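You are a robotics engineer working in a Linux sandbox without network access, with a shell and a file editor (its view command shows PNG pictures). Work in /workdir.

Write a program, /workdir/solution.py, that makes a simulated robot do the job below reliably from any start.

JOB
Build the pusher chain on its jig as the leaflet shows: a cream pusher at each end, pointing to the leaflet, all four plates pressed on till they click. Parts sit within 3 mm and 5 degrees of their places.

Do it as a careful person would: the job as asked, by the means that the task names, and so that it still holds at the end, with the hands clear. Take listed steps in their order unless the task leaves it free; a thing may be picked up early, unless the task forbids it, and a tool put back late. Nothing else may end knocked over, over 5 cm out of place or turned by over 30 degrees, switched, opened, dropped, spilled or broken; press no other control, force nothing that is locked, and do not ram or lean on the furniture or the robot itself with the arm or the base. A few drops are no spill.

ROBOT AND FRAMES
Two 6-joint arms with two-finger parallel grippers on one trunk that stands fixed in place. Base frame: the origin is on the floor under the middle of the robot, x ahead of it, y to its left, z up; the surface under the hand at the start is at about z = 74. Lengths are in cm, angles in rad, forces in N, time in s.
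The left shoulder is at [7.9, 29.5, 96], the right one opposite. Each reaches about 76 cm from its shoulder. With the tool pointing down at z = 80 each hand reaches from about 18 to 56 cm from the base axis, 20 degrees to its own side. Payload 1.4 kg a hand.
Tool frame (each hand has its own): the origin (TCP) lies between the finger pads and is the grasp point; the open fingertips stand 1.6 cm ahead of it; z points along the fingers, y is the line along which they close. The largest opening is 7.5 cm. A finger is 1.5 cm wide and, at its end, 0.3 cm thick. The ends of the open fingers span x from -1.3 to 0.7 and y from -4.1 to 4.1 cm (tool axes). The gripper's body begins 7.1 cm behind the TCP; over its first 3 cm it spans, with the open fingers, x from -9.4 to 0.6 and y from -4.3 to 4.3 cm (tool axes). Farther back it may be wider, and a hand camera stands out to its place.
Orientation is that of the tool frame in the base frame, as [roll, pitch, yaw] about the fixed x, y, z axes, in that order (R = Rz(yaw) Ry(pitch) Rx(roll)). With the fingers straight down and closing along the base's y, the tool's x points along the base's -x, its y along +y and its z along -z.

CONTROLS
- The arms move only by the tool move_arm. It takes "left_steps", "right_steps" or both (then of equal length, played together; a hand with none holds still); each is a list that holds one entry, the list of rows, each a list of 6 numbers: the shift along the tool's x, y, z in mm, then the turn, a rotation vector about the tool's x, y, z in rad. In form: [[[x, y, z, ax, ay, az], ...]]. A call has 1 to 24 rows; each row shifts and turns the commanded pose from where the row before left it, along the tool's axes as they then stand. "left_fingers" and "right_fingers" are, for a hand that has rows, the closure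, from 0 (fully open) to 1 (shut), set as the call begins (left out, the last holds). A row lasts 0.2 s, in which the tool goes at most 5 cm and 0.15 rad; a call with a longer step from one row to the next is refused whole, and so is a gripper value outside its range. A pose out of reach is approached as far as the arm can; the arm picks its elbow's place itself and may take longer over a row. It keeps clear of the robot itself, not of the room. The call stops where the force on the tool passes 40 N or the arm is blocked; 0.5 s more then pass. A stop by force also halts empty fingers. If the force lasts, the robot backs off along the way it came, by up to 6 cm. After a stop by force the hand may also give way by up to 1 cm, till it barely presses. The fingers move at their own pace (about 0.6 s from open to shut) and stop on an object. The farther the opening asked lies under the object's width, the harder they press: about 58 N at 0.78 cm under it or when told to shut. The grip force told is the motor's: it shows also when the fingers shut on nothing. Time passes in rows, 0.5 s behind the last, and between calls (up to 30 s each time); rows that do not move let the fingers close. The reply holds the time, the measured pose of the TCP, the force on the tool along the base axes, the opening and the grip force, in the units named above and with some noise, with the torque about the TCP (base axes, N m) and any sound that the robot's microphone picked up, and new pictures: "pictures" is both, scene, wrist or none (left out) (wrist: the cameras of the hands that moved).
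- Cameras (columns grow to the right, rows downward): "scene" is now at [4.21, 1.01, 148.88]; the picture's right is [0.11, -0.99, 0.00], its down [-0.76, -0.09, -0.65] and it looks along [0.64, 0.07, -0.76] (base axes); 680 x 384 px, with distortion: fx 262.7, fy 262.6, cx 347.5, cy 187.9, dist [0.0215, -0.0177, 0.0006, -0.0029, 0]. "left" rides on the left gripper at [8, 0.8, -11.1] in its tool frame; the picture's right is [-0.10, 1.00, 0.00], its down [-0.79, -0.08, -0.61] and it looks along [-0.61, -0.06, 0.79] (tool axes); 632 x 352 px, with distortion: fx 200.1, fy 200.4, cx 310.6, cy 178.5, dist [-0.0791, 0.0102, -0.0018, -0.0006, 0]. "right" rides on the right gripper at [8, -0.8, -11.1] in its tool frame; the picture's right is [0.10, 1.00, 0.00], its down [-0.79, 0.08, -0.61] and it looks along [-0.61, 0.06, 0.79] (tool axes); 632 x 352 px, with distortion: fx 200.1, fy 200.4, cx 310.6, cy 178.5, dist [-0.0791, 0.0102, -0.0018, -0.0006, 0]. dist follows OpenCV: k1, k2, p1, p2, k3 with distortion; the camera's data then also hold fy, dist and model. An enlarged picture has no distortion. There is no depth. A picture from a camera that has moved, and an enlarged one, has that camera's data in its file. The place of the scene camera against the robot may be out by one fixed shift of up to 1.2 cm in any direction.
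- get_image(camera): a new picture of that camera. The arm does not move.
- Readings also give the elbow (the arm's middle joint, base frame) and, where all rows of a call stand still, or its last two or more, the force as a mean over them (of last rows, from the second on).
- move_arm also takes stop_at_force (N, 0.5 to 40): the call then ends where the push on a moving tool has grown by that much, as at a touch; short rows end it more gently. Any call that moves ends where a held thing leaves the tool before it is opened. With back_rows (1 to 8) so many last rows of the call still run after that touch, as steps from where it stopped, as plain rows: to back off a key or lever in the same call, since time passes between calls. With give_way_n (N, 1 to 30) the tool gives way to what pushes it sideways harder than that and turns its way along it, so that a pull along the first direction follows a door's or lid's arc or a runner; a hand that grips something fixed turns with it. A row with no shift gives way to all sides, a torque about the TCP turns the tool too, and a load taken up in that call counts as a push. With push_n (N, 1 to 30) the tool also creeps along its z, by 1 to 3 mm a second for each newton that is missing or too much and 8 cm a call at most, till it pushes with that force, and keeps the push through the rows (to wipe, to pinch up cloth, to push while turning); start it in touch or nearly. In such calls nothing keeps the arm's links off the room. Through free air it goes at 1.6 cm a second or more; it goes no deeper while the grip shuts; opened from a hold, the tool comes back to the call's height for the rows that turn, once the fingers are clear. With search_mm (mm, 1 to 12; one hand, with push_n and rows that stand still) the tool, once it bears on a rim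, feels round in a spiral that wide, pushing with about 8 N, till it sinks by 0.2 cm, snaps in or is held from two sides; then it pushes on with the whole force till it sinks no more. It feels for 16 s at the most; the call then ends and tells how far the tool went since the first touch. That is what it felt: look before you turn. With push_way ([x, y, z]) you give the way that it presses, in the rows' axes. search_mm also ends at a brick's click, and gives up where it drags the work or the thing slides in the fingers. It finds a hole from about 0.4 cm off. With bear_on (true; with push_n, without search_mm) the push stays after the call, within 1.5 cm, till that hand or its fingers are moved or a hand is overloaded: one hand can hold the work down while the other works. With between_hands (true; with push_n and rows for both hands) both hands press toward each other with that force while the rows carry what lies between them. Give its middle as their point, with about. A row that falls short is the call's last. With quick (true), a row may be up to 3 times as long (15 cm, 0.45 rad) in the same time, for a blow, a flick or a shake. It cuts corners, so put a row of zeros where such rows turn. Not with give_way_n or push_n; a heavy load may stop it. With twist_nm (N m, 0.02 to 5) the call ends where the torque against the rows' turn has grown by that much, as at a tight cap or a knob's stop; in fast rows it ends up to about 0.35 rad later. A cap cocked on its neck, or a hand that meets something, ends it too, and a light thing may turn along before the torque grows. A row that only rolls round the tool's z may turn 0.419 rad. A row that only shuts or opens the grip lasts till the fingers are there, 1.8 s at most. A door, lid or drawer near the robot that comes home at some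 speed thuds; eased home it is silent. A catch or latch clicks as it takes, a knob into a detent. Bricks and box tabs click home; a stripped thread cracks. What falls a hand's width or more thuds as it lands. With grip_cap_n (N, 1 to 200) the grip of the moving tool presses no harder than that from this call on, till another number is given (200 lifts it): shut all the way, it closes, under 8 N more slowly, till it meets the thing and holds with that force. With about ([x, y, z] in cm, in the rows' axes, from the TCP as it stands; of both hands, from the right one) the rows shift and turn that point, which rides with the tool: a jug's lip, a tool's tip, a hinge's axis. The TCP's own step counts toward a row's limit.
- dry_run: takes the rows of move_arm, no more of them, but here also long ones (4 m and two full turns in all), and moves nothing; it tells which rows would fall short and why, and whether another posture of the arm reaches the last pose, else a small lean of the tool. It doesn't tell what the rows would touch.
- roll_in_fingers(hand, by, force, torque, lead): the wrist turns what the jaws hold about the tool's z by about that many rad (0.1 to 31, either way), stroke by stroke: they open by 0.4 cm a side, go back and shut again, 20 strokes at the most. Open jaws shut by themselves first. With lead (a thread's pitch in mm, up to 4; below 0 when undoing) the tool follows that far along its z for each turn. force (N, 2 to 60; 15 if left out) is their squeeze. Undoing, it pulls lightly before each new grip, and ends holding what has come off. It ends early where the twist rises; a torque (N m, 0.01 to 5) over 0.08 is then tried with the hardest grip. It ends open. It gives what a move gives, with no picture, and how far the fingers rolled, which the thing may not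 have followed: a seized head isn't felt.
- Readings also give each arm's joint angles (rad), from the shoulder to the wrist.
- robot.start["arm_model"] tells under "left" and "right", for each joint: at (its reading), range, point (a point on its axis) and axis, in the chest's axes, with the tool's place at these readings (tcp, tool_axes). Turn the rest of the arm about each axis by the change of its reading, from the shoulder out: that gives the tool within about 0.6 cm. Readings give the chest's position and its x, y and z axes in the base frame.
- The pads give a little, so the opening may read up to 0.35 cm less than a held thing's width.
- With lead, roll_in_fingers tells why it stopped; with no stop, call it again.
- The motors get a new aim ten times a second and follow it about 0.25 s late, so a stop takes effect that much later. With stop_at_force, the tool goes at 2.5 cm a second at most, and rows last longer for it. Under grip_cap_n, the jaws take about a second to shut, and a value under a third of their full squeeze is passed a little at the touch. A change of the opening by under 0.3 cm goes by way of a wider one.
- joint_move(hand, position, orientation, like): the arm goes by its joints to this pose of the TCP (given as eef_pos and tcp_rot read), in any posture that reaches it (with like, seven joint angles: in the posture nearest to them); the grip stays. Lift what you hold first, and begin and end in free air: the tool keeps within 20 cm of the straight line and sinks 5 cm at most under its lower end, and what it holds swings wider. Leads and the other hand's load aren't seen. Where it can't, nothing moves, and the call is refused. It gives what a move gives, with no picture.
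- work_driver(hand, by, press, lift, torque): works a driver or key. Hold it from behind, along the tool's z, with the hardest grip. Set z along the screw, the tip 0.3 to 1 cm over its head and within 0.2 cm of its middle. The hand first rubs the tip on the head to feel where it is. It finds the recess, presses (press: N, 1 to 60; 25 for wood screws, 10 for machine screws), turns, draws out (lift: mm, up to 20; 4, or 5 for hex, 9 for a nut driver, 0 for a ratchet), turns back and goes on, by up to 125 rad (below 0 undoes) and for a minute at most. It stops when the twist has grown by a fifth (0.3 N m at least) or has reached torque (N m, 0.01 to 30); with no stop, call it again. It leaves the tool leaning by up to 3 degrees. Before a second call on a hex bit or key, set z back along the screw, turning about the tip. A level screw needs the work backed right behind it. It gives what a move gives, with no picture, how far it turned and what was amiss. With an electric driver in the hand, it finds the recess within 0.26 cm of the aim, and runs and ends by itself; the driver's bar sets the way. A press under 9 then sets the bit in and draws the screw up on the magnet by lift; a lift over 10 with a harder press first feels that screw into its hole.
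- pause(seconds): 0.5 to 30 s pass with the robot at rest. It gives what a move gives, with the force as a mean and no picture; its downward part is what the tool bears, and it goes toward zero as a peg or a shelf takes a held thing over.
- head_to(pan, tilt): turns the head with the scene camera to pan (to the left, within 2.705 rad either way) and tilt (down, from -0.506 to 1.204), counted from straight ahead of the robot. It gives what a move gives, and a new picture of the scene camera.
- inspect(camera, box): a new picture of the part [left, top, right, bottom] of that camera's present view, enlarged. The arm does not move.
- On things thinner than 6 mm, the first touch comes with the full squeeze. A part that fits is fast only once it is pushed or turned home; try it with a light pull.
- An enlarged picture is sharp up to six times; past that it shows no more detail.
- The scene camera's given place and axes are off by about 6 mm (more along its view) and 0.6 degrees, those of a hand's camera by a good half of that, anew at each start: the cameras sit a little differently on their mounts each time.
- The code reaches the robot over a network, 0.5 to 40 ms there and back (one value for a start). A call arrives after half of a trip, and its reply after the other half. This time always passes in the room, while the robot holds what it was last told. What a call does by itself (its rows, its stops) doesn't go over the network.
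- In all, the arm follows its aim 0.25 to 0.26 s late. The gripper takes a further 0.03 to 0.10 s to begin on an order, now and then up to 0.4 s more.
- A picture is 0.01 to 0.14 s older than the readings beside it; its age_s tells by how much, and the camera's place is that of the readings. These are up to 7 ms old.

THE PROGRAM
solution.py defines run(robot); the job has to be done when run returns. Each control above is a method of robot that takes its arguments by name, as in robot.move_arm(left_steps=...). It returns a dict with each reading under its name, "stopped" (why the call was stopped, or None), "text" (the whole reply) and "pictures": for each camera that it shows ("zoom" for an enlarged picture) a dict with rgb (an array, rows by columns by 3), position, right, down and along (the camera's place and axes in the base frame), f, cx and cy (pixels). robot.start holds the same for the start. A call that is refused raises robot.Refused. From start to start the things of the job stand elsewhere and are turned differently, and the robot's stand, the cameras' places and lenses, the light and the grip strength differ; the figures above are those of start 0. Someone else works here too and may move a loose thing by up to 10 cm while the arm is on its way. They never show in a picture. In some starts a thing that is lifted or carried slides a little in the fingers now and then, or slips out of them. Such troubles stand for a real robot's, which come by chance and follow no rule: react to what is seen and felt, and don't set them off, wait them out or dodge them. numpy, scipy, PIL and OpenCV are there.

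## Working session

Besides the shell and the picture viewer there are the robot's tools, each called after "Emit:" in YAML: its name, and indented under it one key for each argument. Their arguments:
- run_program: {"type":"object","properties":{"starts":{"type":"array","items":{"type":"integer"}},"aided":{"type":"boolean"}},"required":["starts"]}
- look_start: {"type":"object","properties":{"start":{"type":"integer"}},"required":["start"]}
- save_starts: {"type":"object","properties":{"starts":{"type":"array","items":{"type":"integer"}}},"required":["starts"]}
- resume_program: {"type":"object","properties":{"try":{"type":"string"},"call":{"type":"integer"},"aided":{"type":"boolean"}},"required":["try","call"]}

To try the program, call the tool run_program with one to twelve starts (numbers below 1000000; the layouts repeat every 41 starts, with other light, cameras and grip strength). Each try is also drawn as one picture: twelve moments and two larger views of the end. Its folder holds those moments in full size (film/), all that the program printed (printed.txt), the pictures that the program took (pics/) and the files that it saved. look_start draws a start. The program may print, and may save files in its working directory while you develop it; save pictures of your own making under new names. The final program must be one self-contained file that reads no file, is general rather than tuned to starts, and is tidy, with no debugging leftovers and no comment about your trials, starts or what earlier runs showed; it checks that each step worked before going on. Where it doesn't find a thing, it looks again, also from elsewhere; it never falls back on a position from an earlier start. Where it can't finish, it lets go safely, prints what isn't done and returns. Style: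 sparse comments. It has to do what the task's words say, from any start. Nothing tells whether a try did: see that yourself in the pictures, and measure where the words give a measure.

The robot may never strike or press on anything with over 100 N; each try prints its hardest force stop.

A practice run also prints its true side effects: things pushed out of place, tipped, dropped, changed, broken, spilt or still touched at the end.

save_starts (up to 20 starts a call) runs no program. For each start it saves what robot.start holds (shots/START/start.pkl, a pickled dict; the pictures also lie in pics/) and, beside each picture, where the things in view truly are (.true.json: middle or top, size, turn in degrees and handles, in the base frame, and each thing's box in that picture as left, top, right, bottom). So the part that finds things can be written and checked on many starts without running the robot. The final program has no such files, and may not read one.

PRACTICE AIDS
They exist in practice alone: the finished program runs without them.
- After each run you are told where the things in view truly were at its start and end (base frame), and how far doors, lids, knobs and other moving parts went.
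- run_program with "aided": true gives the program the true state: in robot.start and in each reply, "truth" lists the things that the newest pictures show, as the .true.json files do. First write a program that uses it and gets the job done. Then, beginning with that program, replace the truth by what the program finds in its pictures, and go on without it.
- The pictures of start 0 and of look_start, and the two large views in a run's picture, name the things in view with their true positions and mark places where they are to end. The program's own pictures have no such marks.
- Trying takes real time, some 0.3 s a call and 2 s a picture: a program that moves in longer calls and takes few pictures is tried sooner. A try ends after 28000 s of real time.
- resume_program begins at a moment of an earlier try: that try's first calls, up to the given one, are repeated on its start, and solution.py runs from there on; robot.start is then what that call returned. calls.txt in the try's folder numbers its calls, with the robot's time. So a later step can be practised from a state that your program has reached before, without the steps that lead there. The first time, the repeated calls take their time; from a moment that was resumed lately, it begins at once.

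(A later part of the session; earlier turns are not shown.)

```bash
cd /workdir && cat src/j_scene.py src/k_bench.py
```

```text
# ---------------------------------------------------------------- the bench as the scene camera sees it

SWEEP_HEIGHT = TABLE + 0.5
LEAST_SCORE = {PUSHER: 0.6, INNER: 0.4, PIN: 0.48, PLAIN: 0.58}
MIDRIFF = [(x, y, PLATE) for x in np.linspace(-1.1, 1.1, 12) for y in np.linspace(-0.5, 0.5, 5)]
FACES = {PIN: np.array(MIDRIFF), PLAIN: np.array(MIDRIFF), INNER: np.add(MIDRIFF, (0, 0, INNER_TOP - PLATE)),
         PUSHER: np.array([(x, y, BAR_TOP) for x in (-0.25, 0.25) for y in (1, 1.4, 3, 3.7, 4.4, 5.1, 5.8)])}
FLANKS = {kind: np.array([(x, y, z) for x in (-HALF, HALF) for z in np.linspace(0.2, top, 8)])
          for kind, y, top in ((PIN, 0.39, 2.0), (INNER, 0.77, 1.6))}


class Part:
    def __init__(self, kind, X, cov=None, score=0.0, eye=None):
        self.kind, self.shape, self.X, self.cov, self.score, self.eye = kind, SHAPES[kind], X, cov, score, eye
        self.seat, self.twin, self.failures, self.checked = None, None, 0, False

    @property
    def middle(self):
        return apply(self.X, MIDDLE[self.kind])

    @property
    def lying(self):
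        return self.kind in ON_ITS_SIDE and tipped(self.X)

    def overlaps(self, other):
        """Whether the two would fill much the same room; until a part has been checked, its height is in doubt."""
        points = apply(inv(other.X) @ self.X, surface_points(self.kind))
        if self.checked and other.seat:
            return (other.shape.gap(points) < 0.15).mean() > 0.55
        above = np.clip(points[:, 2], 0.05, 0.25)
        return (other.shape.gap(np.c_[points[:, :2], above]) < 0.45).mean() > 0.55


def echoes(kind, X, eye, known):
    """Whether a part at X would be one of the known ones over again, at another distance from the eye."""
    ray = (eye - X[:3, 3]) / (eye[2] - X[2, 3])
    return any(p.kind == kind and Part(kind, shifted(X, ray * (p.X[2, 3] - X[2, 3]))).overlaps(p) for p in known)


def things(parts):
    return [(p.shape, p.X) for p in parts]


def lacking(kind, parts):
    return sum(p.kind == kind for p in parts) < COUNT[kind]


def rough_jig(view):
    box, cell = (15, 85, -50, 50), 0.4
    stances = [pose(R=rz(yaw * DEG)) for yaw in range(-120, -59, 3)]
    guesses = sweep(view, direction_maps(view, box, TABLE, cell), box, TABLE, cell, FIXTURE, stances, 3)
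    return max((fit(FIXTURE, X, [view], spread(0.8, 0.8, 0.8, 2)) for _, X in guesses), key=lambda f: f.score)


def table_maps(view, jig):
    """Where the table top is, and the heights of the table with the leaflet that leans on it."""
    step = 5
    x, y = np.meshgrid(*(CORNER[i] + np.arange(0, CELLS[i], step) * CELL for i in (0, 1)), indexing="ij")
    points = np.stack([x, y, np.full(x.shape, TABLE)], -1)
    colour = view.sample(view.project(points.reshape(-1, 3)).reshape(*x.shape, 2))
    hue = colour / (colour.sum(2, keepdims=True) + 1)
    across, behind, _ = np.moveaxis(apply(inv(jig), points), -1, 0)
    usual = np.median(hue[(np.abs(across) > 24) & (np.abs(across) < 40) & (np.abs(behind + 7) < 10)], axis=0)
    foreign = np.linalg.norm(hue - usual, axis=2) > 0.55 * np.linalg.norm(usual - 1 / 3)
    foreign &= ~((np.abs(across - 1.8) < 20) & (behind > RACK[2] - 1) & (behind < 8.5))
    large = cv2.morphologyEx(foreign.astype(np.uint8), cv2.MORPH_OPEN, np.ones((9, 15)))
    run = (large * (behind > 4) * (np.abs(across) < 48)).cumsum(0) * step * CELL
    heights = cv2.dilate(TABLE + np.where(run > 0, 2.5 + 1.9 * run, 0).clip(max=28), np.ones((1, 5)))
    return (np.kron(a, np.ones((step, step))) for a in (1.0 - large, heights))


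def rest(kind, X, eye, terrain):
    """Slides a pose along the line of sight until the part lies on the terrain."""
    ray = (eye - X[:3, 3]) / (eye[2] - X[2, 3])
    heights = np.arange(-0.7, 5, 0.1)
    poses = np.array([shifted(X, ray * h) for h in heights])
    return poses[np.argmax(terrain.depth(poses, surface_points(kind), -0.2) < 0.05)]


def face_share(view, kind, X, others=()):
    """How much of a part's upper side has the right kind of colour, and an even one if it is flat."""
    face = FLANKS[kind] if tipped(X) and kind in FLANKS else FACES[kind]
    points = apply(X, face)
    points = points[view.shows(points, [(SHAPES[kind], raised(X, -0.1)), *others])]
    if len(points) < len(face) / 5:
        return 0.7
    colour = view.sample(view.project(points)[None])[0]
    light = colour.sum(1) + 1
    hue = colour / light[:, None]
    right = hue[:, 2] > np.maximum(hue[:, 0] + 0.09, hue[:, 1] + 0.07) if kind == INNER else np.linalg.norm(hue - 1 / 3, axis=1) < 0.085
    return (right & (tipped(X) | (np.abs(np.log(light / np.median(light))) < 0.25))).mean()


def likeness(view, kind, found, others, lenience):
    """A fit's score; short of a clear match, less for a wrong face and for long edges that match without the ends."""
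    if lenience > 0.5 and min(found.score, found.ends) > 0.8:
        return found.score
    face = face_share(view, kind, found.X, others) + lenience * (0.35 if kind == PLAIN else 1)
    return found.score * min(face, 1) * min(found.ends + (lenience if tipped(found.X) else 0.6), 1)


def mirrored(X, eye):
    """The other lean of a plate that looks the same from the eye."""
    top = apply(X, (0, 0, PLATE))
    ray = unit(eye - top)
    R = (np.eye(3) - 2 * np.outer(ray, ray)) @ X[:3, :3] * (1, 1, -1)
    return pose(top - R[:, 2] * PLATE, R)


def hanging(kind, X, terrain):
    """The gap under the higher half of a leaning part."""
    points = apply(X, surface_points(kind))
    upper = points[(points - apply(X, MIDDLE[kind]))[:, :2] @ X[:2, 2] <= 0]
    return max((upper[:, 2] - terrain.under(upper, 0.3)).min(), 0)


def within(box, X):
    return box[0] < X[0, 3] < box[1] and box[2] < X[1, 3] < box[3]


def candidates(bench, view, box, maps, kind, tumbled, terrain, others):
    """Places in the box where a part of this kind fits the picture; after a mishap, the berths are tried in any case."""
    eye, shape, lean = view.X[:3, 3], SHAPES[kind], 7 if tumbled or kind in (PLAIN, PUSHER) else 1.5
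    berths = bench.berths(kind) if bench.mishaps and not tumbled else []
    guesses = [X for X in berths if within(box, X) and face_share(view, kind, X) > 0.45]
    for stances in stances_of(kind, tumbled):
        likely = (X for worth, X in sweep(view, maps, box, SWEEP_HEIGHT, 0.2, shape, stances, 60)
                  if worth > 0.27 and bench.table.heights[tuple(Terrain.cells(X[:3, 3]))] and face_share(view, kind, X) > 0.45)
        guesses += itertools.islice(likely, 4 if tumbled else 7)
    for X in guesses:
        found = fit(shape, rest(kind, X, eye, terrain), [view], spread(0.25, 0.3, lean, 4), () if tumbled else others)
        if found.share > 0.5 and (tumbled or unit(eye - found.X[:3, 3]) @ found.X[:3, 2] > 0.25):
            score = likeness(view, kind, found, others, 0.3) * min(found.share + 0.2, 1)
            part = Part(kind, rest(kind, found.X, eye, terrain), spread(0.6, 0.4, max(lean, 2), 4), score, eye)
            part.dbg = found.score, found.ends, face_share(view, kind, found.X, others), found.share  #DBG
            if kind == PLAIN and tilt_of(mirrored(found.X, eye)) < 65 * DEG:
                part.twin = rest(kind, mirrored(found.X, eye), eye, terrain)
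            yield part


def cross_checked(guesses, views, parts, jig):
    """Fits the best guesses to several views at once, which a chance likeness in one of them does not survive."""
    others = [(shape, raised(X, -0.25)) for shape, X in [(FIXTURE, jig), *things(parts)]]
    seated, tried = [p for p in parts if p.seat and p.kind == guesses[0].kind] if guesses else [], []
    for guess in sorted(guesses, key=lambda p: -p.score):
        kind, shape = guess.kind, guess.shape
        alike = sum(np.linalg.norm(guess.middle - p.middle) < 1.2 for p in tried)
        if len(tried) < 16 and alike < 4 and not any(guess.overlaps(p) for p in seated):
            tried.append(guess)
            X = best_fit(2, 0.7, shape, guess.X, views, spread(0.35, 0.4, 8, 6), others, guess.middle, rounds=3).X
            fits = [fit(shape, X, [view], spread(0.1, 0.1, 1, 1), others, apply(X, MIDDLE[kind]), rounds=1) for view in views]
            total = sum(likeness(view, kind, f, others, 0.5) * f.share for view, f in zip(views, fits))
            part = Part(kind, X, spread(0.2, 0.2, 2, 2), total / max(sum(f.share for f in fits), 0.6 * len(views)))
            part.checked = True
            yield part


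def best_of(found, parts):
    """The parts, with as many of the best that were found as are missing and have room."""
    parts = list(parts)
    hidden = sum(p.kind == INNER and p.seat is not None for p in parts) == COUNT[INNER]
    for part in sorted(found, key=lambda p: -p.score):
        room = not any(part.overlaps(p) for p in parts if not (hidden and p.kind == PIN))
        if part.score > LEAST_SCORE[part.kind] and lacking(part.kind, parts) and room:
            if part.checked or not echoes(part.kind, part.X, part.eye, parts):
                parts.append(part)
    return parts


def recognise(bench, far, near, known):
    """Adds the best matches to the known parts; those that led to mishaps rank lower.

    Far are the scene camera's (view, box) tiles, near are those of a hand's camera, all of one box.
    """
    parts, terrain = known, Terrain(bench.ground.heights, things(p for p in known if p.seat))
    far, near = ([(view, box, direction_maps(view, box, SWEEP_HEIGHT, 0.2)) for view, box in tiles] for tiles in (far, near))
    for kind in filter(lambda kind: lacking(kind, known), COUNT):
        others = [(FIXTURE, bench.jig)] + things(p for p in parts if p.kind == PUSHER and kind in (INNER, PIN))
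        mishaps = [m for m in bench.mishaps if m.kind == kind]
        found = [p for tile in far for p in candidates(bench, *tile, kind, False, terrain, others)]
        if near and (mishaps or lacking(kind, best_of(found, parts))):
            guesses = [p for p in found if within(near[0][1], p.X)]
            for guess in guesses:
                guess.score *= 0.85
            for tile, tumbled in itertools.product(near, (False, True) if kind in ON_ITS_SIDE else (False,)):
                guesses += candidates(bench, *tile, kind, tumbled, terrain, others)
            found += cross_checked(guesses, [view for view, _, _ in near], parts, bench.jig)
        for part in found:
            part.failures = sum(m.lying == part.lying and part.overlaps(m) for m in mishaps)
            part.score *= (0.96 if part.checked else 0.9) ** part.failures
        parts = best_of(found, parts)
        FOUND[kind] = found  #DBG
        print("  ", kind, np.round([p.score for p in parts if p.kind == kind], 2), "next", round(max([p.score for p in found if not any(p.overlaps(q) for q in parts)], default=0), 2), end="")  #DBG
    print()  #DBG
    for part in parts:
        if part.twin is not None and part not in known:
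            under = Terrain(terrain.heights, things(p for p in parts if p is not part))
            if hanging(PLAIN, part.X, under) > hanging(PLAIN, part.twin, under) + 0.2:
                part.X, part.twin = part.twin, part.X
    return parts
FOUND = {}  #DBG


# ---------------------------------------------------------------- what is known of the bench

SEEN_TILT = 0.56 * DEG
PAST_FINGERS = np.array([-0.25, 0, 0.97])


class Bench:
    """The jig, the table and the parts. The jig is the anchor: both arms are calibrated against it."""

    def __init__(self, robot):
        self.robot, self.parts, self.mishaps, self.rise, self.searches = robot, [], [], 0.0, 0
        self.arms = [Arm(robot, side) for side in SIDES]
        self.jig, self.ground, self.uncalibrated = None, Terrain(np.full(CELLS, TABLE)), list(self.arms)
        self.focus, self.trouble, self.surveyed = None, None, None

    def prepare(self):
        """Finds the jig and calibrates the arms, as far as that has not been done."""
        if self.jig is None:
            self.find_jig()
        if self.uncalibrated:
            self.survey()
        while self.uncalibrated:
            self.calibrate(self.uncalibrated[0])
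            self.uncalibrated.pop(0)

    def terrain(self, without=None):
        return Terrain(self.ground.heights, things(p for p in self.parts if p is not without))

    def others(self, without=None):
        return [(FIXTURE, self.jig)] + things(p for p in self.parts if p is not without)

    def loose(self):
        return [p for p in self.parts if not p.seat]

    def spare_clicks(self):
        """How many clicks have been heard beyond those of the plates that are known to be home."""
        return sum(arm.clicks for arm in self.arms) - sum(p.kind in (PLAIN, PUSHER) for p in self.parts if p.seat)

    def neighbours(self, part):
        return [p for p in self.loose() if p is not part and np.linalg.norm(p.middle - part.middle) < 7.5]

    def open_seats(self, stage):
        return [seat for seat in stage if not any(p.seat is seat for p in self.parts)]

    def stage(self):
        return next(filter(self.open_seats, STAGES), None)

    def berths(self, kind):
        """Where on the chain a part of this kind would come to lie, if it fell onto the pins or into a pocket."""
        seat = self.stage()[0]
        places = POCKETS if kind == PIN else np.arange(POCKETS[0], FIXED_PIN, PITCH)
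        taken = [p.seat.x for p in self.parts if p.seat and p.kind == kind]
        return [self.jig @ pose((x, 0, seat.release)) for x in places
                if seat.kind == kind and all(abs(x - other) > 1.5 * PITCH for other in taken)]

    def park(self, but=None):
        for arm in self.arms:
            if arm is not but and not arm.parked:
                s = -SIDES[arm.side]
                arm.travel(pose([13.5, 50 * s, 96], tool(70 * DEG * s, -15 * DEG)), self.terrain())
                arm.parked = True

    def scene(self, box=None):
        """The scene camera's whole view, or its view of a box on the table."""
        if box is None:
            picture = self.robot.get_image(camera="scene")["pictures"]["scene"]
        else:
            uv = self.whole.project([(x, y, TABLE + 1) for x in box[:2] for y in box[2:]]).clip(0, self.whole.size)
            picture = self.robot.inspect(camera="scene", box=[int(v) for v in (*uv.min(0), *uv.max(0))])["pictures"]["zoom"]
        view = View(picture)
        view.X = raised(view.X, self.rise)
        return view

    def find_jig(self):
        self.park()
        for pan, tilt in ((0, 1.05), (0, 0.9), (0.3, 1.0), (-0.3, 1.0)):
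            self.whole = View(self.robot.head_to(pan=pan, tilt=tilt)["pictures"]["scene"])
            rough = rough_jig(self.whole)
            x, y = rough.X[:2, 3]
            found = best_fit(3, 0.7, FIXTURE, rough.X, [self.scene((x - 21, x + 9, y - 23, y + 19))], spread(0.4, 0.6, 0.6, 0.6))
            if found.score > 0.5:
                self.jig, self.rise = pose([*found.X[:2, 3], TABLE], rz(yaw_of(found.X))), TABLE - found.X[2, 3]
                self.whole.X = raised(self.whole.X, self.rise)
                table, heights = table_maps(self.whole, self.jig)
                self.table, self.ground = Terrain(table), Terrain(heights, [(FIXTURE, self.jig)])
                self.ground.stamp(TRUNK, np.eye(4))
                return
        raise Setback("the jig is nowhere to be seen")

    def survey(self):
        """Finds the loose parts anew, with a hand's camera too where there has been trouble. Links known to have tumbled are kept."""
        place, self.trouble = self.trouble, None
        near = [] if place is None else self.close_look(place)
        self.park()
        x, y = self.jig[:2, 3]
        boxes = [(x + a, x + b, y + c, y + d) for a, b in ((-27, -4), (-11, 12)) for c, d in ((-30, 2), (-6, 26))]
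        boxes += [(x + a, x + b, y + c, y + d) for a, b in ((-27, 2), (-5, 26)) for c, d in ((-61, -23), (19, 57))]
        boxes += [(x + 5, x + 26, y - 30, y + 26)]
        known = [p for p in self.parts if p.seat or (p.checked and p.kind in ON_ITS_SIDE and tilt_of(p.X) > 8 * DEG)]
        self.parts = recognise(self, [(self.scene(box), box) for box in boxes], near, known)
        for part in self.parts:
            if not (part.seat or part.checked):
                part.cov = part.cov + spread(0.012 * distance(part.X, self.jig), 0, 0, 0)
        report_parts(self)  #DBG

    def hover(self, place, count=1):
        """Brings a hand's camera to as many poses from which it sees the place, and yields that arm at each."""
        arm = self.arms[int(place[1] < 0)]
        for station in self.stations(arm, place[None], count, PAST_FINGERS, 0.03):
            self.park(but=arm)
            arm.travel(station, self.terrain(), opening=OPEN)
            yield arm

    def close_look(self, place):
        box = place[0] - 9, place[0] + 9, place[1] - 9, place[1] + 9
        return [(arm.look(place, 16), box) for arm in self.hover(place, 3)]

    def search(self, kind):
        """Looks over the table with the hands' cameras, and tells whether another part of this kind has turned up."""
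        self.searches, known = self.searches + 1, sum(p.kind == kind for p in self.parts)
        places = [self.jig[:3, 3] + (x, y, 0) for x in (-24, -11, 2, 16) for y in range(-49, 50, 14)]
        for place in sorted(places, key=lambda p: np.linalg.norm(p - self.jig[:3, 3] + (4, 0, 0))):
            self.parts = recognise(self, [], self.close_look(place), self.parts)
            if sum(p.kind == kind for p in self.parts) > known:
                return True
        return False

    def stations(self, arm, targets, count, way, scatter):
        """Poses from which the hand's camera sees the targets that way in the tool's axes, each as unlike the others as can be."""
        terrain, s, poses = self.terrain(), -SIDES[arm.side], []
        for target in targets[RNG.integers(len(targets), size=1500)]:
            R = tool(s * RNG.uniform(-110, 110) * DEG, RNG.uniform(-30, 20) * DEG, RNG.uniform(-10, 10) * DEG)
            sight = R @ way + RNG.uniform(-scatter, scatter, 3)
            height = RNG.uniform(10, 15) + (R @ arm.cal.mount[:3, 3])[2]
            poses.append(pose(target + sight * height / min(sight[2], -0.5) - R @ arm.cal.mount[:3, 3], R))
        poses = np.array(poses)
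        poses = poses[(reach_cost(arm, poses) < 0.6) & (poses[:, 0, 3] > 27) & (terrain.depth(poses, np.r_[BULK, finger_points(OPEN)], 3.0) < -4)]
        if not len(poses):
            return poses
        q = arm.cal.rough_joints(poses) * (2, 2, 2, 2, 2, 1)
        chosen = [np.argmin(np.linalg.norm(q - q.mean(0), axis=1))]
        while len(chosen) < count:
            chosen.append(np.argmax(np.linalg.norm(q[:, None] - q[chosen], axis=2).min(1)))
        return poses[chosen]

    def calibrate(self, arm):
        self.park(but=arm)
        terrain, s = self.terrain(), -SIDES[arm.side]
        for opening, y in ((2.2, 32), (OPEN, 32), (2.2, 40)):
            arm.travel(pose([self.jig[0, 3] - 15, y * s, 90], tool(0)), terrain, opening=opening)
            view = arm.look(apply(arm.T, (0, 0, -0.5)), 4 + opening / 2.5)
            view.X, view.blockers = arm.cal.lens(), []
            arm.cal.learn(own_fingers(round(arm.gap, 2)), np.eye(4), view, arm.cal.lens, UP * TIP, spread(0.02, 0.04, 0.6, 0.6), 0.55)
        seen, learnt = moved(self.jig, np.r_[0, 0, 0, 0, SEEN_TILT, 0]), 0
        for station in self.stations(arm, apply(self.jig, [(-8 * s, -3, 1), (0, -3, 1)]), 14, arm.cal.mount[:3, 2], 0.25):
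            try:
                arm.travel(station, terrain)
            except Setback:
                continue
            learnt += arm.cal.learn(FIXTURE, seen, arm.look(), arm.camera, seen[:3, 3], VIEW_NOISE, 0.4, things(self.parts))
            arm.goal = arm.T
            if learnt == 8:
                break
        if learnt < 4:
            raise Setback(f"the {arm.side} hand's camera does not make out the jig")

    def locate(self, arm, part):
        """Refines a loose part's pose with the hand's camera, and tells whether it is there."""
        view = arm.look(part.middle, 7 if part.kind == PUSHER or part.cov[0, 0] > 0.1 else 5.5)
        others = [(shape, raised(X, -0.25)) for shape, X in self.others(part)]
        guesses = [(X, part.cov) for X in (part.X, part.twin) if X is not None]
        guesses += [(X, spread(0.25, 0.25, 3, 3)) for X in self.berths(part.kind) if self.mishaps and distance(X, part.X) < 3.5]
        fits = [best_fit(3, 0.75, part.shape, X, [view], cov, others, apply(X, MIDDLE[part.kind]), rounds=3) for X, cov in guesses]
        found = max(fits, key=lambda f: likeness(view, part.kind, f, others, 0.8) * min(f.share + 0.5, 1))
        log(f"locate {part.kind} {np.array([f.score for f in fits])} ends {found.ends:.2f} face {face_share(view, part.kind, found.X, others):.2f} share {found.share:.2f} tilt {tilt_of(found.X) / DEG:.1f} z {found.X[2, 3]:.2f} d {twist_between(part.X, found.X) * [10, 10, 10, 57, 57, 57]}", view, [(part.shape, found.X)])  #DBG
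        if likeness(view, part.kind, found, others, 0.8) < LEAST_SCORE[part.kind] * (0.75 if part.lying else 1) or found.share < 0.25:
            return part.checked and found.share < 0.45
        if echoes(part.kind, found.X, view.X[:3, 3], [p for p in self.parts if p.seat]):
            return False
        part.cov = np.linalg.inv(np.linalg.inv(part.cov) + found.info / 25) + spread(0.13, 0.13, 0.5, 0.5)
        part.X, part.twin, part.checked = found.X, None, True
        return True

    def confirm(self, arm, part):
        self.focus = part
        if not (self.locate(arm, part) or self.locate(arm, part)):
            raise Setback(f"one {part.kind} is not where it was seen")

    def check_neighbours(self, arm, part):
        for other in self.neighbours(part):
            self.locate(arm, other)
```

```bash
cd /workdir && cat src/a_geom.py src/c_gripper.py src/c_kin.py src/c_models.py src/f_model.py xlib.py
```

```text
"""Builds the pusher chain on its jig. Lengths are in cm, angles in rad."""
import contextlib
import copy
import functools
import itertools

import cv2
import numpy as np
from scipy.spatial import ConvexHull
from scipy.spatial.transform import Rotation

DEG = np.pi / 180
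TABLE = 74.0
UP = np.array([0.0, 0.0, 1.0])
RNG = np.random.default_rng(0)


# ---------------------------------------------------------------- geometry

def rx(a):
    c, s = np.cos(a), np.sin(a)
    return np.array([[1, 0, 0], [0, c, -s], [0, s, c]])


def ry(a):
    c, s = np.cos(a), np.sin(a)
    return np.array([[c, 0, s], [0, 1, 0], [-s, 0, c]])


def rz(a):
    c, s = np.cos(a), np.sin(a)
    return np.array([[c, -s, 0], [s, c, 0], [0, 0, 1]])


def rot(vector):
    return cv2.Rodrigues(np.array(vector, float))[0]


def rotvec(R):
    return Rotation.from_matrix(R).as_rotvec()


def pose(p=(0, 0, 0), R=np.eye(3)):
    X = np.eye(4)
    X[:3, :3], X[:3, 3] = R, p
    return X


def inv(X):
    return pose(-X[:3, :3].T @ X[:3, 3], X[:3, :3].T)


def apply(X, points):
    return np.asarray(points, float) @ X[:3, :3].T + X[:3, 3]


def unit(v):
    v = np.asarray(v, float)
    return v / np.maximum(np.linalg.norm(v, axis=-1, keepdims=True), 1e-9)


def shifted(X, d):
    return pose(X[:3, 3] + d, X[:3, :3])


def raised(X, height):
    return shifted(X, UP * height)


def moved(X, twist, pivot=None):
    """X shifted by twist[:3] and turned by twist[3:] about the pivot, in world axes."""
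    pivot = X[:3, 3] if pivot is None else pivot
    R = rot(twist[3:])
    return pose(pivot + twist[:3] + R @ (X[:3, 3] - pivot), R @ X[:3, :3])


def twist_between(A, B, pivot=None):
    pivot = A[:3, 3] if pivot is None else pivot
    D = B @ inv(A)
    return np.r_[apply(D, pivot) - pivot, rotvec(D[:3, :3])]


def distance(A, B):
    return np.linalg.norm(A[:3, 3] - B[:3, 3])


def tilt_of(X):
    return np.arccos(np.clip(X[2, 2], -1, 1))


def tipped(X):
    return tilt_of(X) > 68 * DEG


def yaw_of(X):
    return np.arctan2(X[1, 0], X[0, 0])


def spread(xy, z, tilt, yaw):
    return np.diag(np.square([xy, xy, z, tilt * DEG, tilt * DEG, yaw * DEG]))


TIP = 1.6
TIP_FRONT, TIP_BACK = 0.69, -0.49


def finger_section(z, gap):
    """Inner and outer y and the back edge's x of a finger at z along the tool."""
    outer = np.interp(-z, [-TIP, 1.17, 6.0], [0.265, 0.75, 2.75])
    back = np.interp(-z, [-TIP, 2.0, 3.8, 4.5, 5.2], [TIP_BACK, -3.44, -5.75, -7.0, -9.4])
    return gap / 2 + 0.018 * (TIP - z), gap / 2 + outer, back


@functools.cache
def gripper(gap):
    """The gripper in its tool frame, with the finger edges that its own camera sees."""
    shape = Shape(0.15)
    for s in (1, -1):
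        def corner(z, outer, back):
            section = finger_section(z, gap)
            return np.array([section[2] if back else TIP_FRONT, s * section[outer], z])

        for ends in itertools.pairwise((TIP, -1.17, -4.0, -5.2, -7.5)):
            shape.solids.append(Solid([corner(*key) for key in itertools.product(ends, (0, 1), (0, 1))]))
        pad = np.array([0, -0.02 * s, 0])
        for a, b, inward in ((corner(1.2, 1, 0), corner(-0.75, 1, 0), (0, -s, 0)),
                             (corner(-1.55, 1, 0), corner(-3.6, 1, 0), (0, -s, 0)),
                             (corner(1.3, 0, 1) + pad, corner(-2, 0, 1), (0, s, 0)),
                             (corner(TIP, 0, 1) + (0.2, 0, 0), corner(TIP, 0, 0) - (0.25, 0, 0), (0, s, 0))):
            shape.line([a, b], lambda t: 0 * t + inward, DARK)
        end = [[TIP_FRONT, s * (gap / 2 + y), TIP] for y in (0.1, 0.16)]
        shape.line(end, lambda t: 0 * t + (-1, 0, -1), DARK, step=0.01)
    shape.solids.append(prism(rect(-9.4, 0.8, -4.4, 4.4), -15, -7.1))
    return shape


def own_fingers(gap):
    """The gripper's edges alone, so that no finger hides them."""
    shape = Shape(0.15)
    shape.edges = gripper(gap).edges
    return shape




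# ---------------------------------------------------------------- the arms' kinematics

SIDES = {"left": -1.0, "right": 1.0}
LOWEST = np.array([-2.5, -1.5, 0.43, -1.53, 0.1, -2.05])
HIGHEST = np.array([3.0, 2.05, 3.0, 1.53, 3.05, 2.05])
HAND = np.array([4.4, 0, 16.63])
DOWN = np.diag([-1.0, 1.0, -1.0])


def shoulder(side):
    return np.array([6.0, -30 * SIDES[side], 96.0])


def chain(side, q):
    """The tool's pose, and a point and the direction of each joint's axis."""
    s = SIDES[side]
    R, p, points, axes = np.eye(3), shoulder(side), [], []
    for offset, axis, turn, angle in (((0, 0, 0), (0, 0, s), rz, s * q[0]), ((2, 0, 0), (0, 1, 0), ry, q[1]),
                                      ((0, 0, 26.4), (0, 1, 0), ry, q[2]), ((-6, 0, 24.5), (0, 1, 0), ry, q[3]),
                                      ((0, 0, 7.4), (s, 0, 0), rx, s * (q[4] - np.pi / 2)),
                                      ((0, 0, 0), (0, 0, s), rz, s * q[5])):
        p = p + R @ offset
        points.append(p)
        axes.append(R @ axis)
        R = R @ turn(angle)
    return pose(p + R @ HAND, R), np.array(points), np.array(axes)


def forward(side, q):
    return chain(side, q)[0]


def joints_for(side, X):
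    """Joint angles for one pose or a stack of poses; a pose too far away gives a negative elbow."""
    s, R = SIDES[side], X[..., :3, :3]
    wrist = X[..., :3, 3] - R @ HAND - shoulder(side)
    yaw = np.arctan2(wrist[..., 1], wrist[..., 0])
    ahead = np.cos(yaw)[..., None] * R[..., 0, :] + np.sin(yaw)[..., None] * R[..., 1, :]
    aside = np.cos(yaw)[..., None] * R[..., 1, :] - np.sin(yaw)[..., None] * R[..., 0, :]
    pitch = np.arctan2(ahead[..., 2], R[..., 2, 2]) % (2 * np.pi)
    out = np.hypot(wrist[..., 0], wrist[..., 1]) - 2 - 7.4 * np.sin(pitch)
    high = wrist[..., 2] - 7.4 * np.cos(pitch)
    upper, lower, crank = 26.4, np.hypot(24.5, 6), np.arctan2(6, 24.5)
    cosine = (out ** 2 + high ** 2 - upper ** 2 - lower ** 2) / (2 * upper * lower)
    bend = np.arccos(np.clip(cosine, -1, 1))
    lean = np.arctan2(out, high) - np.arctan2(lower * np.sin(bend), upper + lower * np.cos(bend))
    return np.stack([s * yaw, lean, bend + crank - np.sqrt(2 * np.maximum(cosine - 1, 0)), pitch - lean - bend - crank,
                     np.pi / 2 - s * np.arcsin(np.clip(aside[..., 2], -1, 1)),
                     s * np.arctan2(aside[..., 0], aside[..., 1])], -1)


def leeway(q):
    return np.minimum(q - LOWEST, HIGHEST - q).min(-1)


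def tool(yaw, pitch=0.0, roll=0.0):
    """Fingers down; at yaw 0 the camera is on the robot's side, and a negative pitch points them outward."""
    return rz(yaw) @ rx(roll) @ DOWN @ ry(pitch)


def mount(side):
    k = -SIDES[side]
    axes = [[-0.0972 * k, -0.788, -0.608], [0.995, -0.0775 * k, -0.0585 * k], [0, -0.611, 0.792]]
    return pose([8.04, 0.82 * k, -11.1], Rotation.from_matrix(axes).as_matrix())


# ---------------------------------------------------------------- the jig and the parts
# Jig frame: origin on the table amid the four pockets, x toward the fixed pin, y toward the leaflet.
# Part frame: origin amid the underside, x along the link, a pusher's bar along y.

PITCH, HALF, PLATE, RADIUS = 3.6, 1.8, 0.3, 0.9
POCKETS = (-10.8, -3.6, 3.6, 10.8)
FIXED_PIN = 16.2
FLOOR, FRAME = 1.2, 1.455
SHOULDER, PIN_TOP, INNER_TOP, BAR_TOP = 2.15, 2.81, 1.79, 1.28
BASE, RACK = (-16.249, 19.846, -4.182, 6.645), (-14.229, 17.828, -18.542, -9.064)
RIBS = (-12.5, -8.7, -4.5, -0.7, 3.5, 7.3, 11.4, 15.3)


def add_pin(shape, x, z=0.0, edges=True):
    shape.body(circle(x, 0, 0.39, 12), z + PLATE, z + SHOULDER)
    shape.body(circle(x, 0, 0.248, 10), z + SHOULDER, z + 2.52)
    if edges:
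        shape.round(x, 0, 0.39, 0.39, z + 0.4, z + SHOULDER - 0.05, ANY)
        shape.round(x, 0, 0.248, 0.248, z + SHOULDER + 0.03, z + 2.42, ANY)
        shape.round(x, 0, 0.248, 0.133, z + 2.42, z + PIN_TOP, ANY)
        shape.loop(circle(x, 0, 0.39), z + SHOULDER, ANY, step=0.12)
        shape.loop(circle(x, 0, 0.133), z + PIN_TOP, ANY, step=0.09)
        shape.loop(circle(x, 0, 0.393), z + PLATE, ANY, step=0.12)


def fixture_shape():
    shape = Shape(0.3)
    shape.body(rect(*BASE), 0, FLOOR)
    shape.loop(rect(*BASE), FLOOR, NEUTRAL, rim=True, step=1.0)
    shape.body(rect(-13.2, 16.8, 4.8, 5.8), FLOOR, 3.6)
    walls = [-14.258, *(x + s * 2.743 for x in POCKETS for s in (-1, 1)), 17.85]
    for a, b in zip(walls[::2], walls[1::2]):
        shape.body(rect(a, b, -0.931, 0.931), FLOOR, FRAME)
    shape.body(rect(walls[0], walls[-1], 0.931, 1.743), FLOOR, FRAME)
    shape.body(rect(walls[0], walls[-1], -1.743, -0.931), FLOOR, FRAME)
    shape.loop(rect(walls[0], walls[-1], -1.743, 1.743), FRAME, WARM, rim=True)
    for x in POCKETS:
        shape.loop(rect(x - 2.743, x + 2.743, -0.931, 0.931), FRAME, WARM, hole=True, rim=True, step=0.15)
    add_pin(shape, FIXED_PIN, FLOOR, edges=False)
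    shape.loop(rect(-3.779, 7.374, -3.775, -2.21), 1.236, BRIGHT)
    for x, y in itertools.product((-15.275, 18.876), (-3.192, 5.713)):
        shape.loop(circle(x, y, 0.55), 1.261, BRIGHT, step=0.2)
    shape.body(rect(*RACK), 0, 0.557)
    shape.loop(rect(*RACK), 0.557, WARM, rim=True, step=0.6)
    shape.foot(rect(*RACK), 0, WARM)
    for x in (-13.084, 16.651):
        shape.loop(circle(x, -10.233, 0.55), 0.618, ANY, step=0.3)
    for x in RIBS:
        shape.body(rect(x, x + 0.8, -17.65, -14.15), 0.557, 1.6)
    for x in (-3.6, 4.4):
        shape.body(rect(x, x + 2.75, -10.65, -9.9), 0.557, 1.9)
    return shape


def plate_shape(holes=True):
    shape = Shape(0.15)
    shape.body(stadium(HALF, RADIUS, 6), 0, PLATE)
    shape.loop(stadium(HALF, RADIUS), PLATE, ANY)
    shape.foot(stadium(HALF, RADIUS), 0, FAINT, step=0.25)
    for x in (-HALF, HALF) if holes else ():
        shape.loop(circle(x, 0, 0.25), PLATE, ANY, hole=True, step=0.1)
    return shape


def pin_link_shape():
    shape = plate_shape(holes=False)
    shape.reversible(PLATE)
    for x in (-HALF, HALF):
        add_pin(shape, x)
    return shape


def inner_link_shape():
    shape = Shape(0.15)
    shape.body(stadium(HALF, RADIUS, 6), 0, PLATE)
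    shape.body(stadium(HALF, RADIUS, 6), INNER_TOP - PLATE, INNER_TOP)
    shape.loop(stadium(HALF, RADIUS), INNER_TOP, ANY)
    shape.foot(stadium(HALF, RADIUS), 0, BLUE)
    for x in (-HALF, HALF):
        shape.loop(circle(x, 0, 0.405), INNER_TOP, BRIGHT, hole=True, step=0.1)
        shape.body(circle(x, 0, 0.77, 12), PLATE, INNER_TOP - PLATE)
        shape.round(x, 0, 0.77, 0.77, 0.35, INNER_TOP - 0.35, BLUE)
    shape.reversible(INNER_TOP)
    return shape


def pusher_shape():
    shape = plate_shape()
    shape.body(rect(-0.6, 0.6, -0.7, 6.51), PLATE, BAR_TOP)
    shape.body(rect(-0.7, 0.7, 0.5, 2.9), 0, PLATE)
    shape.loop(rect(-0.6, 0.6, -0.7, 6.51), BAR_TOP, BRIGHT, step=0.2)
    for y in (0.097, 2.209):
        shape.loop(circle(0, y, 0.3), BAR_TOP, ANY, step=0.12)
    return shape


FIXTURE = fixture_shape()
PIN, INNER, PLAIN, PUSHER = "pin link", "inner link", "plain plate", "pusher plate"
ON_ITS_SIDE = {kind: pose(R=rx(roll * DEG)) @ pose((0, RADIUS, 0)) for kind, roll in ((PIN, 103), (INNER, 90))}
SHAPES = {PIN: pin_link_shape(), INNER: inner_link_shape(), PLAIN: plate_shape(), PUSHER: pusher_shape()}


# ---------------------------------------------------------------- where a hand truly is

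BACKLASH = np.array([0.14, 0.026, 0, 0, 0.058, 0.043]) * DEG
VIEW_NOISE = spread(0.09, 0.1, 0.17, 0.08)


class Calibration:
    """Joint offsets, sag, base shift and camera mount of one arm, learnt from pictures of known things."""

    def __init__(self, side):
        self.side, self.mount = side, mount(side)
        offsets = [(0, 0.2), (-0.12, 0.15), (1.0, 0.65), (0.33, 2.3), (0, 1.15), (0, 2.3)]
        sags = [(0.24, 0.09), (-0.58, 0.06), (1.26, 0.45), (1.0, 0.25)]
        angles = offsets + sags + [(0, 0.15), (-0.9, 0.3), (0, 0.45), (0, 0.21), (0, 0.18), (0, 0.2)]
        lengths = [(0, 1.25), (0, 0.55), (-0.08, 0.12), (0, 0.14), (0, 0.25), (0, 0.5)]
        self.values, sigma = np.r_[np.array(angles) * DEG, lengths].T
        self.cov = np.diag(sigma ** 2)

    def base(self, values):
        return moved(np.eye(4), np.r_[values[16:19], values[10:13]], shoulder(self.side))

    def hand(self, q, play=0.0, values=None):
        values = self.values if values is None else values
        X, points, axes = chain(self.side, q)
        weight = points[[4, 4, 4, 4]] + np.outer([0, 0, 1, 1], X[:3, 3] - points[4]) * 0.4
        lever = (np.cross(UP, weight - points[1:5]) * axes[1:5]).sum(1) / 10
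        return self.base(values) @ forward(self.side, q + values[:6] + np.r_[0, values[6:10] * lever, 0] - BACKLASH * play)

    def lens(self, values=None):
        values = self.values if values is None else values
        return self.mount @ pose(values[19:22], rot(values[13:16]))

    def joints(self, X):
        wanted = joints_for(self.side, inv(self.base(self.values)) @ X)
        q = wanted - self.values[:6]
        for _ in range(2):
            q = q + wanted - joints_for(self.side, inv(self.base(self.values)) @ self.hand(q))
        return q

    def rough_joints(self, poses):
        return joints_for(self.side, inv(self.base(self.values)) @ poses) - self.values[:6]

    def slopes(self, camera, pivot):
        """How the camera's pose, a function of the values, moves about the pivot with each of them."""
        now = camera(self.values)
        return np.array([twist_between(now, camera(self.values + d), pivot) for d in np.eye(22) * 1e-4]).T / 1e-4

    def learn(self, shape, X, view, camera, pivot, noise, least, others=()):
        A = self.slopes(camera, pivot)
        cov = A @ self.cov @ A.T * 2 + noise
        found = best_fit(4, least + 0.2, shape, X, [view], cov, others, pivot, rounds=3)
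        miss = twist_between(X, found.X, pivot)
        print("learn", self.side, round(found.score, 2), found.count, miss, miss @ np.linalg.solve(cov, miss))  #DBG
        if found.score < least or found.count < 40 or miss @ np.linalg.solve(cov, miss) > 40:
            return False
        soften = np.linalg.inv(np.eye(6) + found.info @ noise)
        self.cov = np.linalg.inv(np.linalg.inv(self.cov) + A.T @ soften @ found.info @ A)
        self.values = self.values - self.cov @ A.T @ soften @ (found.info + np.linalg.inv(cov)) @ miss
        return True
import os
LOGN=[0];TRUTH={}
def draw(view,items,others=()):
    im=view.rgb[:,:,::-1].copy()
    for shape,X in items:
        rows=shape.visible(apply(inv(X),view.X[:3,3]));P=apply(X,rows[:,:3]);P=P[view.shows(P,others)]
        for u in view.project(P): cv2.circle(im,tuple(np.rint(u*8).astype(int)),6,(0,0,255),-1,cv2.LINE_AA,3)
    return im
def log(msg,view=None,items=(),others=()):
    if view is not None:
        LOGN[0]+=1;msg=f'[{LOGN[0]}] '+msg;cv2.imwrite(f'v{LOGN[0]:03d}.jpg',draw(view,items,others))
    open('log.txt','a').write(msg+'\n')
def print(*a,**k):
    log(' '.join(str(x) for x in a))
def report_parts(b):
    for p in b.parts:
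        if not p.seat: log(f'  part {p.kind} {p.X[:3,3]} tilt {tilt_of(p.X)/DEG:.0f} score {p.score:.2f}')
np.set_printoptions(precision=2)
def state(grip,jig,seat,turn,tag):
    D=inv(jig@seat.pose(None,0))@grip.X@pose(R=rz(turn));a=grip.arm
    log(f'  {tag}: at {D[:3,3]*10} rot {rotvec(D[:3,:3])/DEG} F {a.force} gap {a.gap}')
_run=run
def run(robot):
    try:_run(robot)
    except Exception:
        import traceback;log('CRASH '+traceback.format_exc());raise
```

```bash
cd /workdir && ls runs/023_start68 | head -20; grep -nE 'Setback|blocked|== |Not done' runs/023_start68/log.txt | cut -c1-170 | uniq -c | tail -40; cat t13.py
```

```text
calls.txt
film
film.png
log.txt
pics
printed.txt
solution.py
v001.jpg
v002.jpg
v003.jpg
v004.jpg
v005.jpg
v006.jpg
v007.jpg
v008.jpg
v009.jpg
v010.jpg
v011.jpg
v012.jpg
v013.jpg
      1 58:== pusher plate [42.25 -8.21] right w1.2/1.2 pitch 0 to [ 44.56 -26.25  74.  ] cost 1.7
      1 71:== plain plate [ 42.11 -21.81] right w1.8/1.8 pitch 14 to [ 30.45 -16.15  74.56] cost 2.1
      1 83:== pin link [24.2  16.68] left w4.38/4.38 pitch 0 to -10.8 cost 0.0
      1 103:== pin link [46.49 17.23] left w4.38/4.38 pitch 8 to -3.6 cost 0.1
      1 124:== pin link [38.03 26.61] left w4.38/4.38 pitch 15 to 3.6 cost 0.8
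      1 144:== pin link [38.59 33.35] left w4.38/4.38 pitch 0 to [29.46  5.03 74.56] cost 1.6
      1 156:== pin link [29.63  4.95] right w4.38/4.38 pitch 0 to 10.8 cost 0.0
      1 188:== inner link [ 39.87 -38.  ] right w1.8/1.8 pitch 0 to 0.0 cost 0.0
      1 213:== inner link [ 32.54 -29.39] right w1.8/1.8 pitch 1 to 7.2 cost 0.0
      1 242:== inner link [ 35.91 -49.84] right w1.8/1.8 pitch 1 to 14.4 cost 0.0
      1 269:== inner link [ 56.25 -42.78] right w1.8/1.8 pitch 15 to -7.200000000000001 cost 0.9
      1 305:== plain plate [ 30.62 -16.16] right w1.8/1.8 pitch 0 to 3.6 cost 0.0
      1 331:== plain plate [35.89 10.59] right w5.4/5.4 pitch 37 to [41.45 15.44 74.  ] cost 7.9
      1 337:blocked [ 0.29 -0.86  3.07]
      1 338:Setback: the fingers do not get round the plain plate
      1 346:== plain plate [36.04 10.27] right w5.4/5.4 pitch 45 to [34.11 14.2  74.  ] cost 10.6
      1 352:blocked [0.59 0.01 3.  ]
      1 353:Setback: the fingers do not get round the plain plate
      1 361:Setback: no plain plate is to be found within reach
      1 369:Setback: no plain plate is to be found within reach
      1 377:Setback: no plain plate is to be found within reach
      1 385:Setback: no plain plate is to be found within reach
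      1 394:Setback: one plain plate is not where it was seen
      1 452:Setback: no plain plate is to be found within reach
      1 461:Setback: one plain plate is not where it was seen
      1 470:Setback: one plain plate is not where it was seen
      1 528:Setback: no plain plate is to be found within reach
      1 534:Setback: no plain plate is to be found within reach
      1 540:Setback: no plain plate is to be found within reach
      1 546:Setback: no plain plate is to be found within reach
      1 552:Setback: no plain plate is to be found within reach
      1 558:Setback: no plain plate is to be found within reach
      1 564:Setback: no plain plate is to be found within reach
      1 570:Setback: no plain plate is to be found within reach
      1 576:Setback: no plain plate is to be found within reach
      1 582:Setback: no plain plate is to be found within reach
      1 588:Setback: no plain plate is to be found within reach
      1 594:Setback: no plain plate is to be found within reach
      1 600:Setback: no plain plate is to be found within reach
      1 601:Not done: plain plate 1, pusher plate 1, pusher plate 2
exec(open('dev.py').read())
S={**pickle.load(open('surv0.pkl','rb')),**pickle.load(open('surv1.pkl','rb'))}
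class A:
    def __init__(s,side):s.side=side;s.cal=Calibration(side)
def fake(s):
    b=Bench.__new__(Bench);d=S[s];b.jig=d['jig'];b.arms=[A(k) for k in SIDES];b.parts=[Part(k,X,None) for k,X in d['parts']]
    b.table=Terrain(np.kron(d['table'],np.ones((5,5))));b.ground=Terrain(np.kron(d['heights'],np.ones((5,5))),[(FIXTURE,b.jig)]);return b
def desc(m):
    T=m.X@m.grasp.G;return f"{m.arm.side[0]}{m.grasp.span}/{np.arccos(-T[2,2])/DEG:.0f}{'' if m.seat else '>'}{'' if m.goal is m.part else '*'}({m.cost:.1f})"
Bench.search=Bench.hover=lambda *a:()
if __name__=='__main__':
  for s in STARTS[int(sys.argv[1])::2]:
    t0=time.time();b=fake(s);out=[]
    for st in STAGES:
        out.append('|')
        for k in range(16):
            if not b.open_seats(st):break
            try:m,_=choose(b,b.open_seats(st))
            except Setback as e:out.append('FAIL');break
            out.append(desc(m));m.part.X=m.X;m.part.seat=m.seat
    print(s,b.jig[:2,3].round(),round(time.time()-t0),' '.join(out))
```

```bash
cd /workdir && ls shots; ls runs | tail -40; cat e12.py e12a.py keys.py
```

```text
0
1
10
11
12
13
14
15
16
17
18
19
2
3
4
5
6
7
8
9
020_start2
020_start3
020_start4
020_start5
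021_start0
021_start1
021_start10
021_start15
021_start16
021_start17
021_start2
021_start3
021_start4
021_start5
021_start7
021_start8
022_start0
022_start1
022_start10
022_start15
022_start16
022_start2
022_start3
022_start4
022_start5
022_start6
022_start7
022_start8
023_start0
023_start27
023_start3
023_start30
023_start4
023_start5
023_start6
023_start62
023_start64
023_start68
023_start7
023_start71
MOST_SETBACKS,MOST_STEPS=22,90
DROP=dict(kinds={},lay={},rng=None,n=0,k=0)
def lose(grip,phase):
    a=grip.arm;DROP['n']+=1;X=grip.X
    a.fingers(grip.asked)
    log(f'DROP {DROP["n"]} {grip.part.kind} {phase} at {X[:3,3]}');DROP['note']=grip.part.kind
    raise Setback('the held thing left the tool')
def maybe_drop(grip,phase,path=None):
    kind=grip.part.kind
    if getattr(grip,'fate',None) is None:
        grip.fate='no'
        if DROP['kinds'].get(kind,0)>0 and not grip.part.lying and not (DROP.get('last')==kind and DROP['rng'].random()<.5):
            grip.fate=DROP['rng'].choice(['carry','h1','h2'],p=[.35,.5,.15])
    if grip.fate!=phase:return
    a=grip.arm;DROP['kinds'][kind]-=1;DROP['last']=kind
    if path is not None:
        k=int(DROP['rng'].uniform(.35,.95)*len(path));a.lead=a.drag*DEAD_BAND
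        try:a.follow(path[:max(k-2,1)]);a.follow(path[max(k-2,1):k+1],0,grip.width+.5)
        except Setback:pass
        a.goal=a.T
    else:
        try:a.fingers(grip.width+.5)
        except Setback:pass
    lose(grip,phase)
_carry=Grip.carry
def carry(self,X,terrain):
    if getattr(self,'fate',None) in (None,'carry') and self.arm.grip is self:
        maybe_drop(self,'carry',self.arm.route(self.tool_for(X),terrain,apply(self.H,surface_points(self.part.kind))))
    _carry(self,X,terrain)
Grip.carry=carry
_sight=sight_both
def sight_both(bench,grip,seat,jig,slack):
    out=_sight(bench,grip,seat,jig,slack);maybe_drop(grip,'h1' if slack[0,0]>.03 else 'h2');return out
_grasps,_spots,_step=grasps_of,free_spots,step
def laying(kind):
    out=[];point,depth,width={PIN:((0,0,1.3),.65,4.38),INNER:((0,0,1.2),.55,5.4)}[kind]
    for closing,(first,last) in itertools.product((90*DEG,-90*DEG),((30,-45),(22.5,-45),(-45,30),(-37.5,30))):
        G=hold(point,closing,first*DEG,depth);rest=pose(R=tool(closing,last*DEG)@G[:3,:3].T)
        low=min(apply(rest,surface_points(kind))[:,2].min(),apply(rest@G,finger_points(width))[:,2].min()-.2)
        out.append(Grasp(G,width,0,rest=shifted(rest,-np.r_[apply(rest,MIDDLE[kind])[:2],low])))
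    return out
def step(bench,seats):
    global grasps_of,free_spots
    kind=seats[0].kind;todo=DROP['lay'].get(kind);rng=DROP['rng']
    if not todo or any(astray(bench,p) for p in bench.loose()) or lacking(kind,bench.parts) or (DROP.get('laid')==len(seats) and len(seats)>len(todo)): return _step(bench,seats)
    DROP['laid']=len(seats);where=todo[0]
    def spots(bench,kind,terrain,count):
        lo,hi={'jig':((-13,-3),(17,3)),'rack':((-13,-17),(17,-5)),'table':((20,-18),(32,3))}[where];P=[]
        r=np.random.default_rng(DROP['n']+DROP['s']*10);x,y=r.uniform(lo,hi)
        if where=='table' and kind==PIN:x=3-x
        for _ in range(60):
            X=bench.jig@pose((x+r.normal()*1.5,y+r.normal()*.7,0),rz(r.uniform(0,6.3)));X[2,3]=terrain.under(X[:3,3],3.0)+.3;P.append(X)
        return np.array(P),r.uniform(0,1.5,60)
    grasps_of,free_spots=(lambda k:laying(k) if k==kind else _grasps(k)),spots
    try:
        move=min((plan(bench,p,()) for p in bench.loose() if p.kind==kind),key=lambda m:m.cost)
        if move.cost<np.inf:
            bench.focus=move.part;bench.park(but=move.arm)
            move.arm.travel(shifted(move.start,backward(move.start)*4.5),bench.terrain(),opening=move.grasp.span+SLACK);bench.confirm(move.arm,move.part)
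    finally: grasps_of,free_spots=_grasps,_spots
    if move.cost==np.inf:
        log('LAY impossible');return _step(bench,seats)
    grip=pick(bench,move);grip.fate='no';todo.pop(0)
    grip.carry(raised(move.X,.5),bench.terrain(grip.part))
    try:grip.arm.fingers(grip.width+.8)
    except Setback:pass
    grip.arm.glide(raised(grip.arm.goal,2.5));lose(grip,'lay_'+where)
def pack(v): return dict(pic=v.pic,X=v.X,gap=getattr(v,'gap',None),B=v.blockers[0][1] if v.blockers else None)
_survey=Bench.survey
def survey(self):
    _survey(self)
    if DROP.get('note') or DROP['n']:
        r=self.robot.get_image(camera='scene');kind=DROP.pop('note',None)
        log('TRUTH '+' '.join(f"{t['centre']} tilt {t.get('tilt')} yaw {t.get('yaw')};" for t in r.get('truth',[]) if t['name']==(kind or self.stage()[0].kind)))
        if kind:
            x,y=self.jig[:2,3];v=self.scene((x-20,x+9,y-22,y+18));log('after drop',v,things(p for p in self.loose() if p.kind==kind))
            pickle.dump(dict(truth=r.get('truth'),kind=kind,jig=self.jig,rise=self.rise,tiles=[(t.pic,b) for t,b in TILES[-1]],views=[pack(t) for t,b in TILES[-1]],
            seated=[(p.kind,p.seat.x) for p in self.parts if p.seat],parts=[(p.kind,p.X) for p in self.parts],heights=self.ground.heights.astype(np.float16),table=self.table.heights>0),open(f'drop{DROP["n"]}.pkl','wb'))
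Bench.survey=survey
TILES=[];_rec=recognise
def recognise(bench,tiles,known):
    TILES[:]=[tiles];return _rec(bench,tiles,known)
_vinit=View.__init__
def vinit(self,picture,X=None):
    _vinit(self,picture,X);self.pic=picture
View.__init__=vinit
_look=Arm.look
def look(self,*a):
    v=_look(self,*a);v.gap=round(self.gap,1);return v
Arm.look=look
_run2=run
def run(robot):
    s=min(KEYS,key=lambda s:np.abs(np.subtract(KEYS[s],robot.start['left_eef_pos'])).sum())
    if np.abs(np.subtract(KEYS[s],robot.start['left_eef_pos'])).sum()>.4 or s not in PLAN: PLAN[s]={}
    DROP['s']=s+SEED;DROP['rng']=np.random.default_rng(s+SEED);DROP['kinds']={k:v for k,v in PLAN[s].items() if isinstance(v,int)};DROP['lay']={k:v.split() for k,v in PLAN[s].items() if isinstance(v,str)};_run2(robot)
SEED=0
PLAN={0:{PIN:'table jig',INNER:'jig'},4:{PIN:'rack jig',INNER:'rack'},6:{PIN:'jig jig',INNER:'jig'},
3:{PIN:'jig',INNER:'jig rack'},5:{PIN:'rack',INNER:'rack jig'},7:{PIN:'jig',INNER:'jig table'}}
KEYS={0: [32.7, 22.5, 100.1], 1: [31.0, 24.5, 96.9], 2: [31.4, 34.6, 99.4], 3: [30.5, 24.7, 97.0], 4: [29.6, 15.2, 97.0], 5: [26.1, 29.3, 96.9], 6: [31.7, 23.5, 97.0], 7: [30.2, 14.2, 99.2], 8: [31.4, 24.0, 96.9], 9: [30.9, 31.6, 101.9], 10: [33.9, 29.4, 97.0], 11: [28.7, 26.8, 96.9], 12: [29.4, 26.5, 102.1], 13: [29.3, 26.6, 97.0], 14: [34.2, 19.6, 97.0], 15: [30.5, 13.3, 97.0], 16: [33.3, 27.7, 100.6], 17: [27.8, 28.2, 96.9], 18: [30.8, 13.1, 97.0], 19: [29.9, 14.6, 97.0]}
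```

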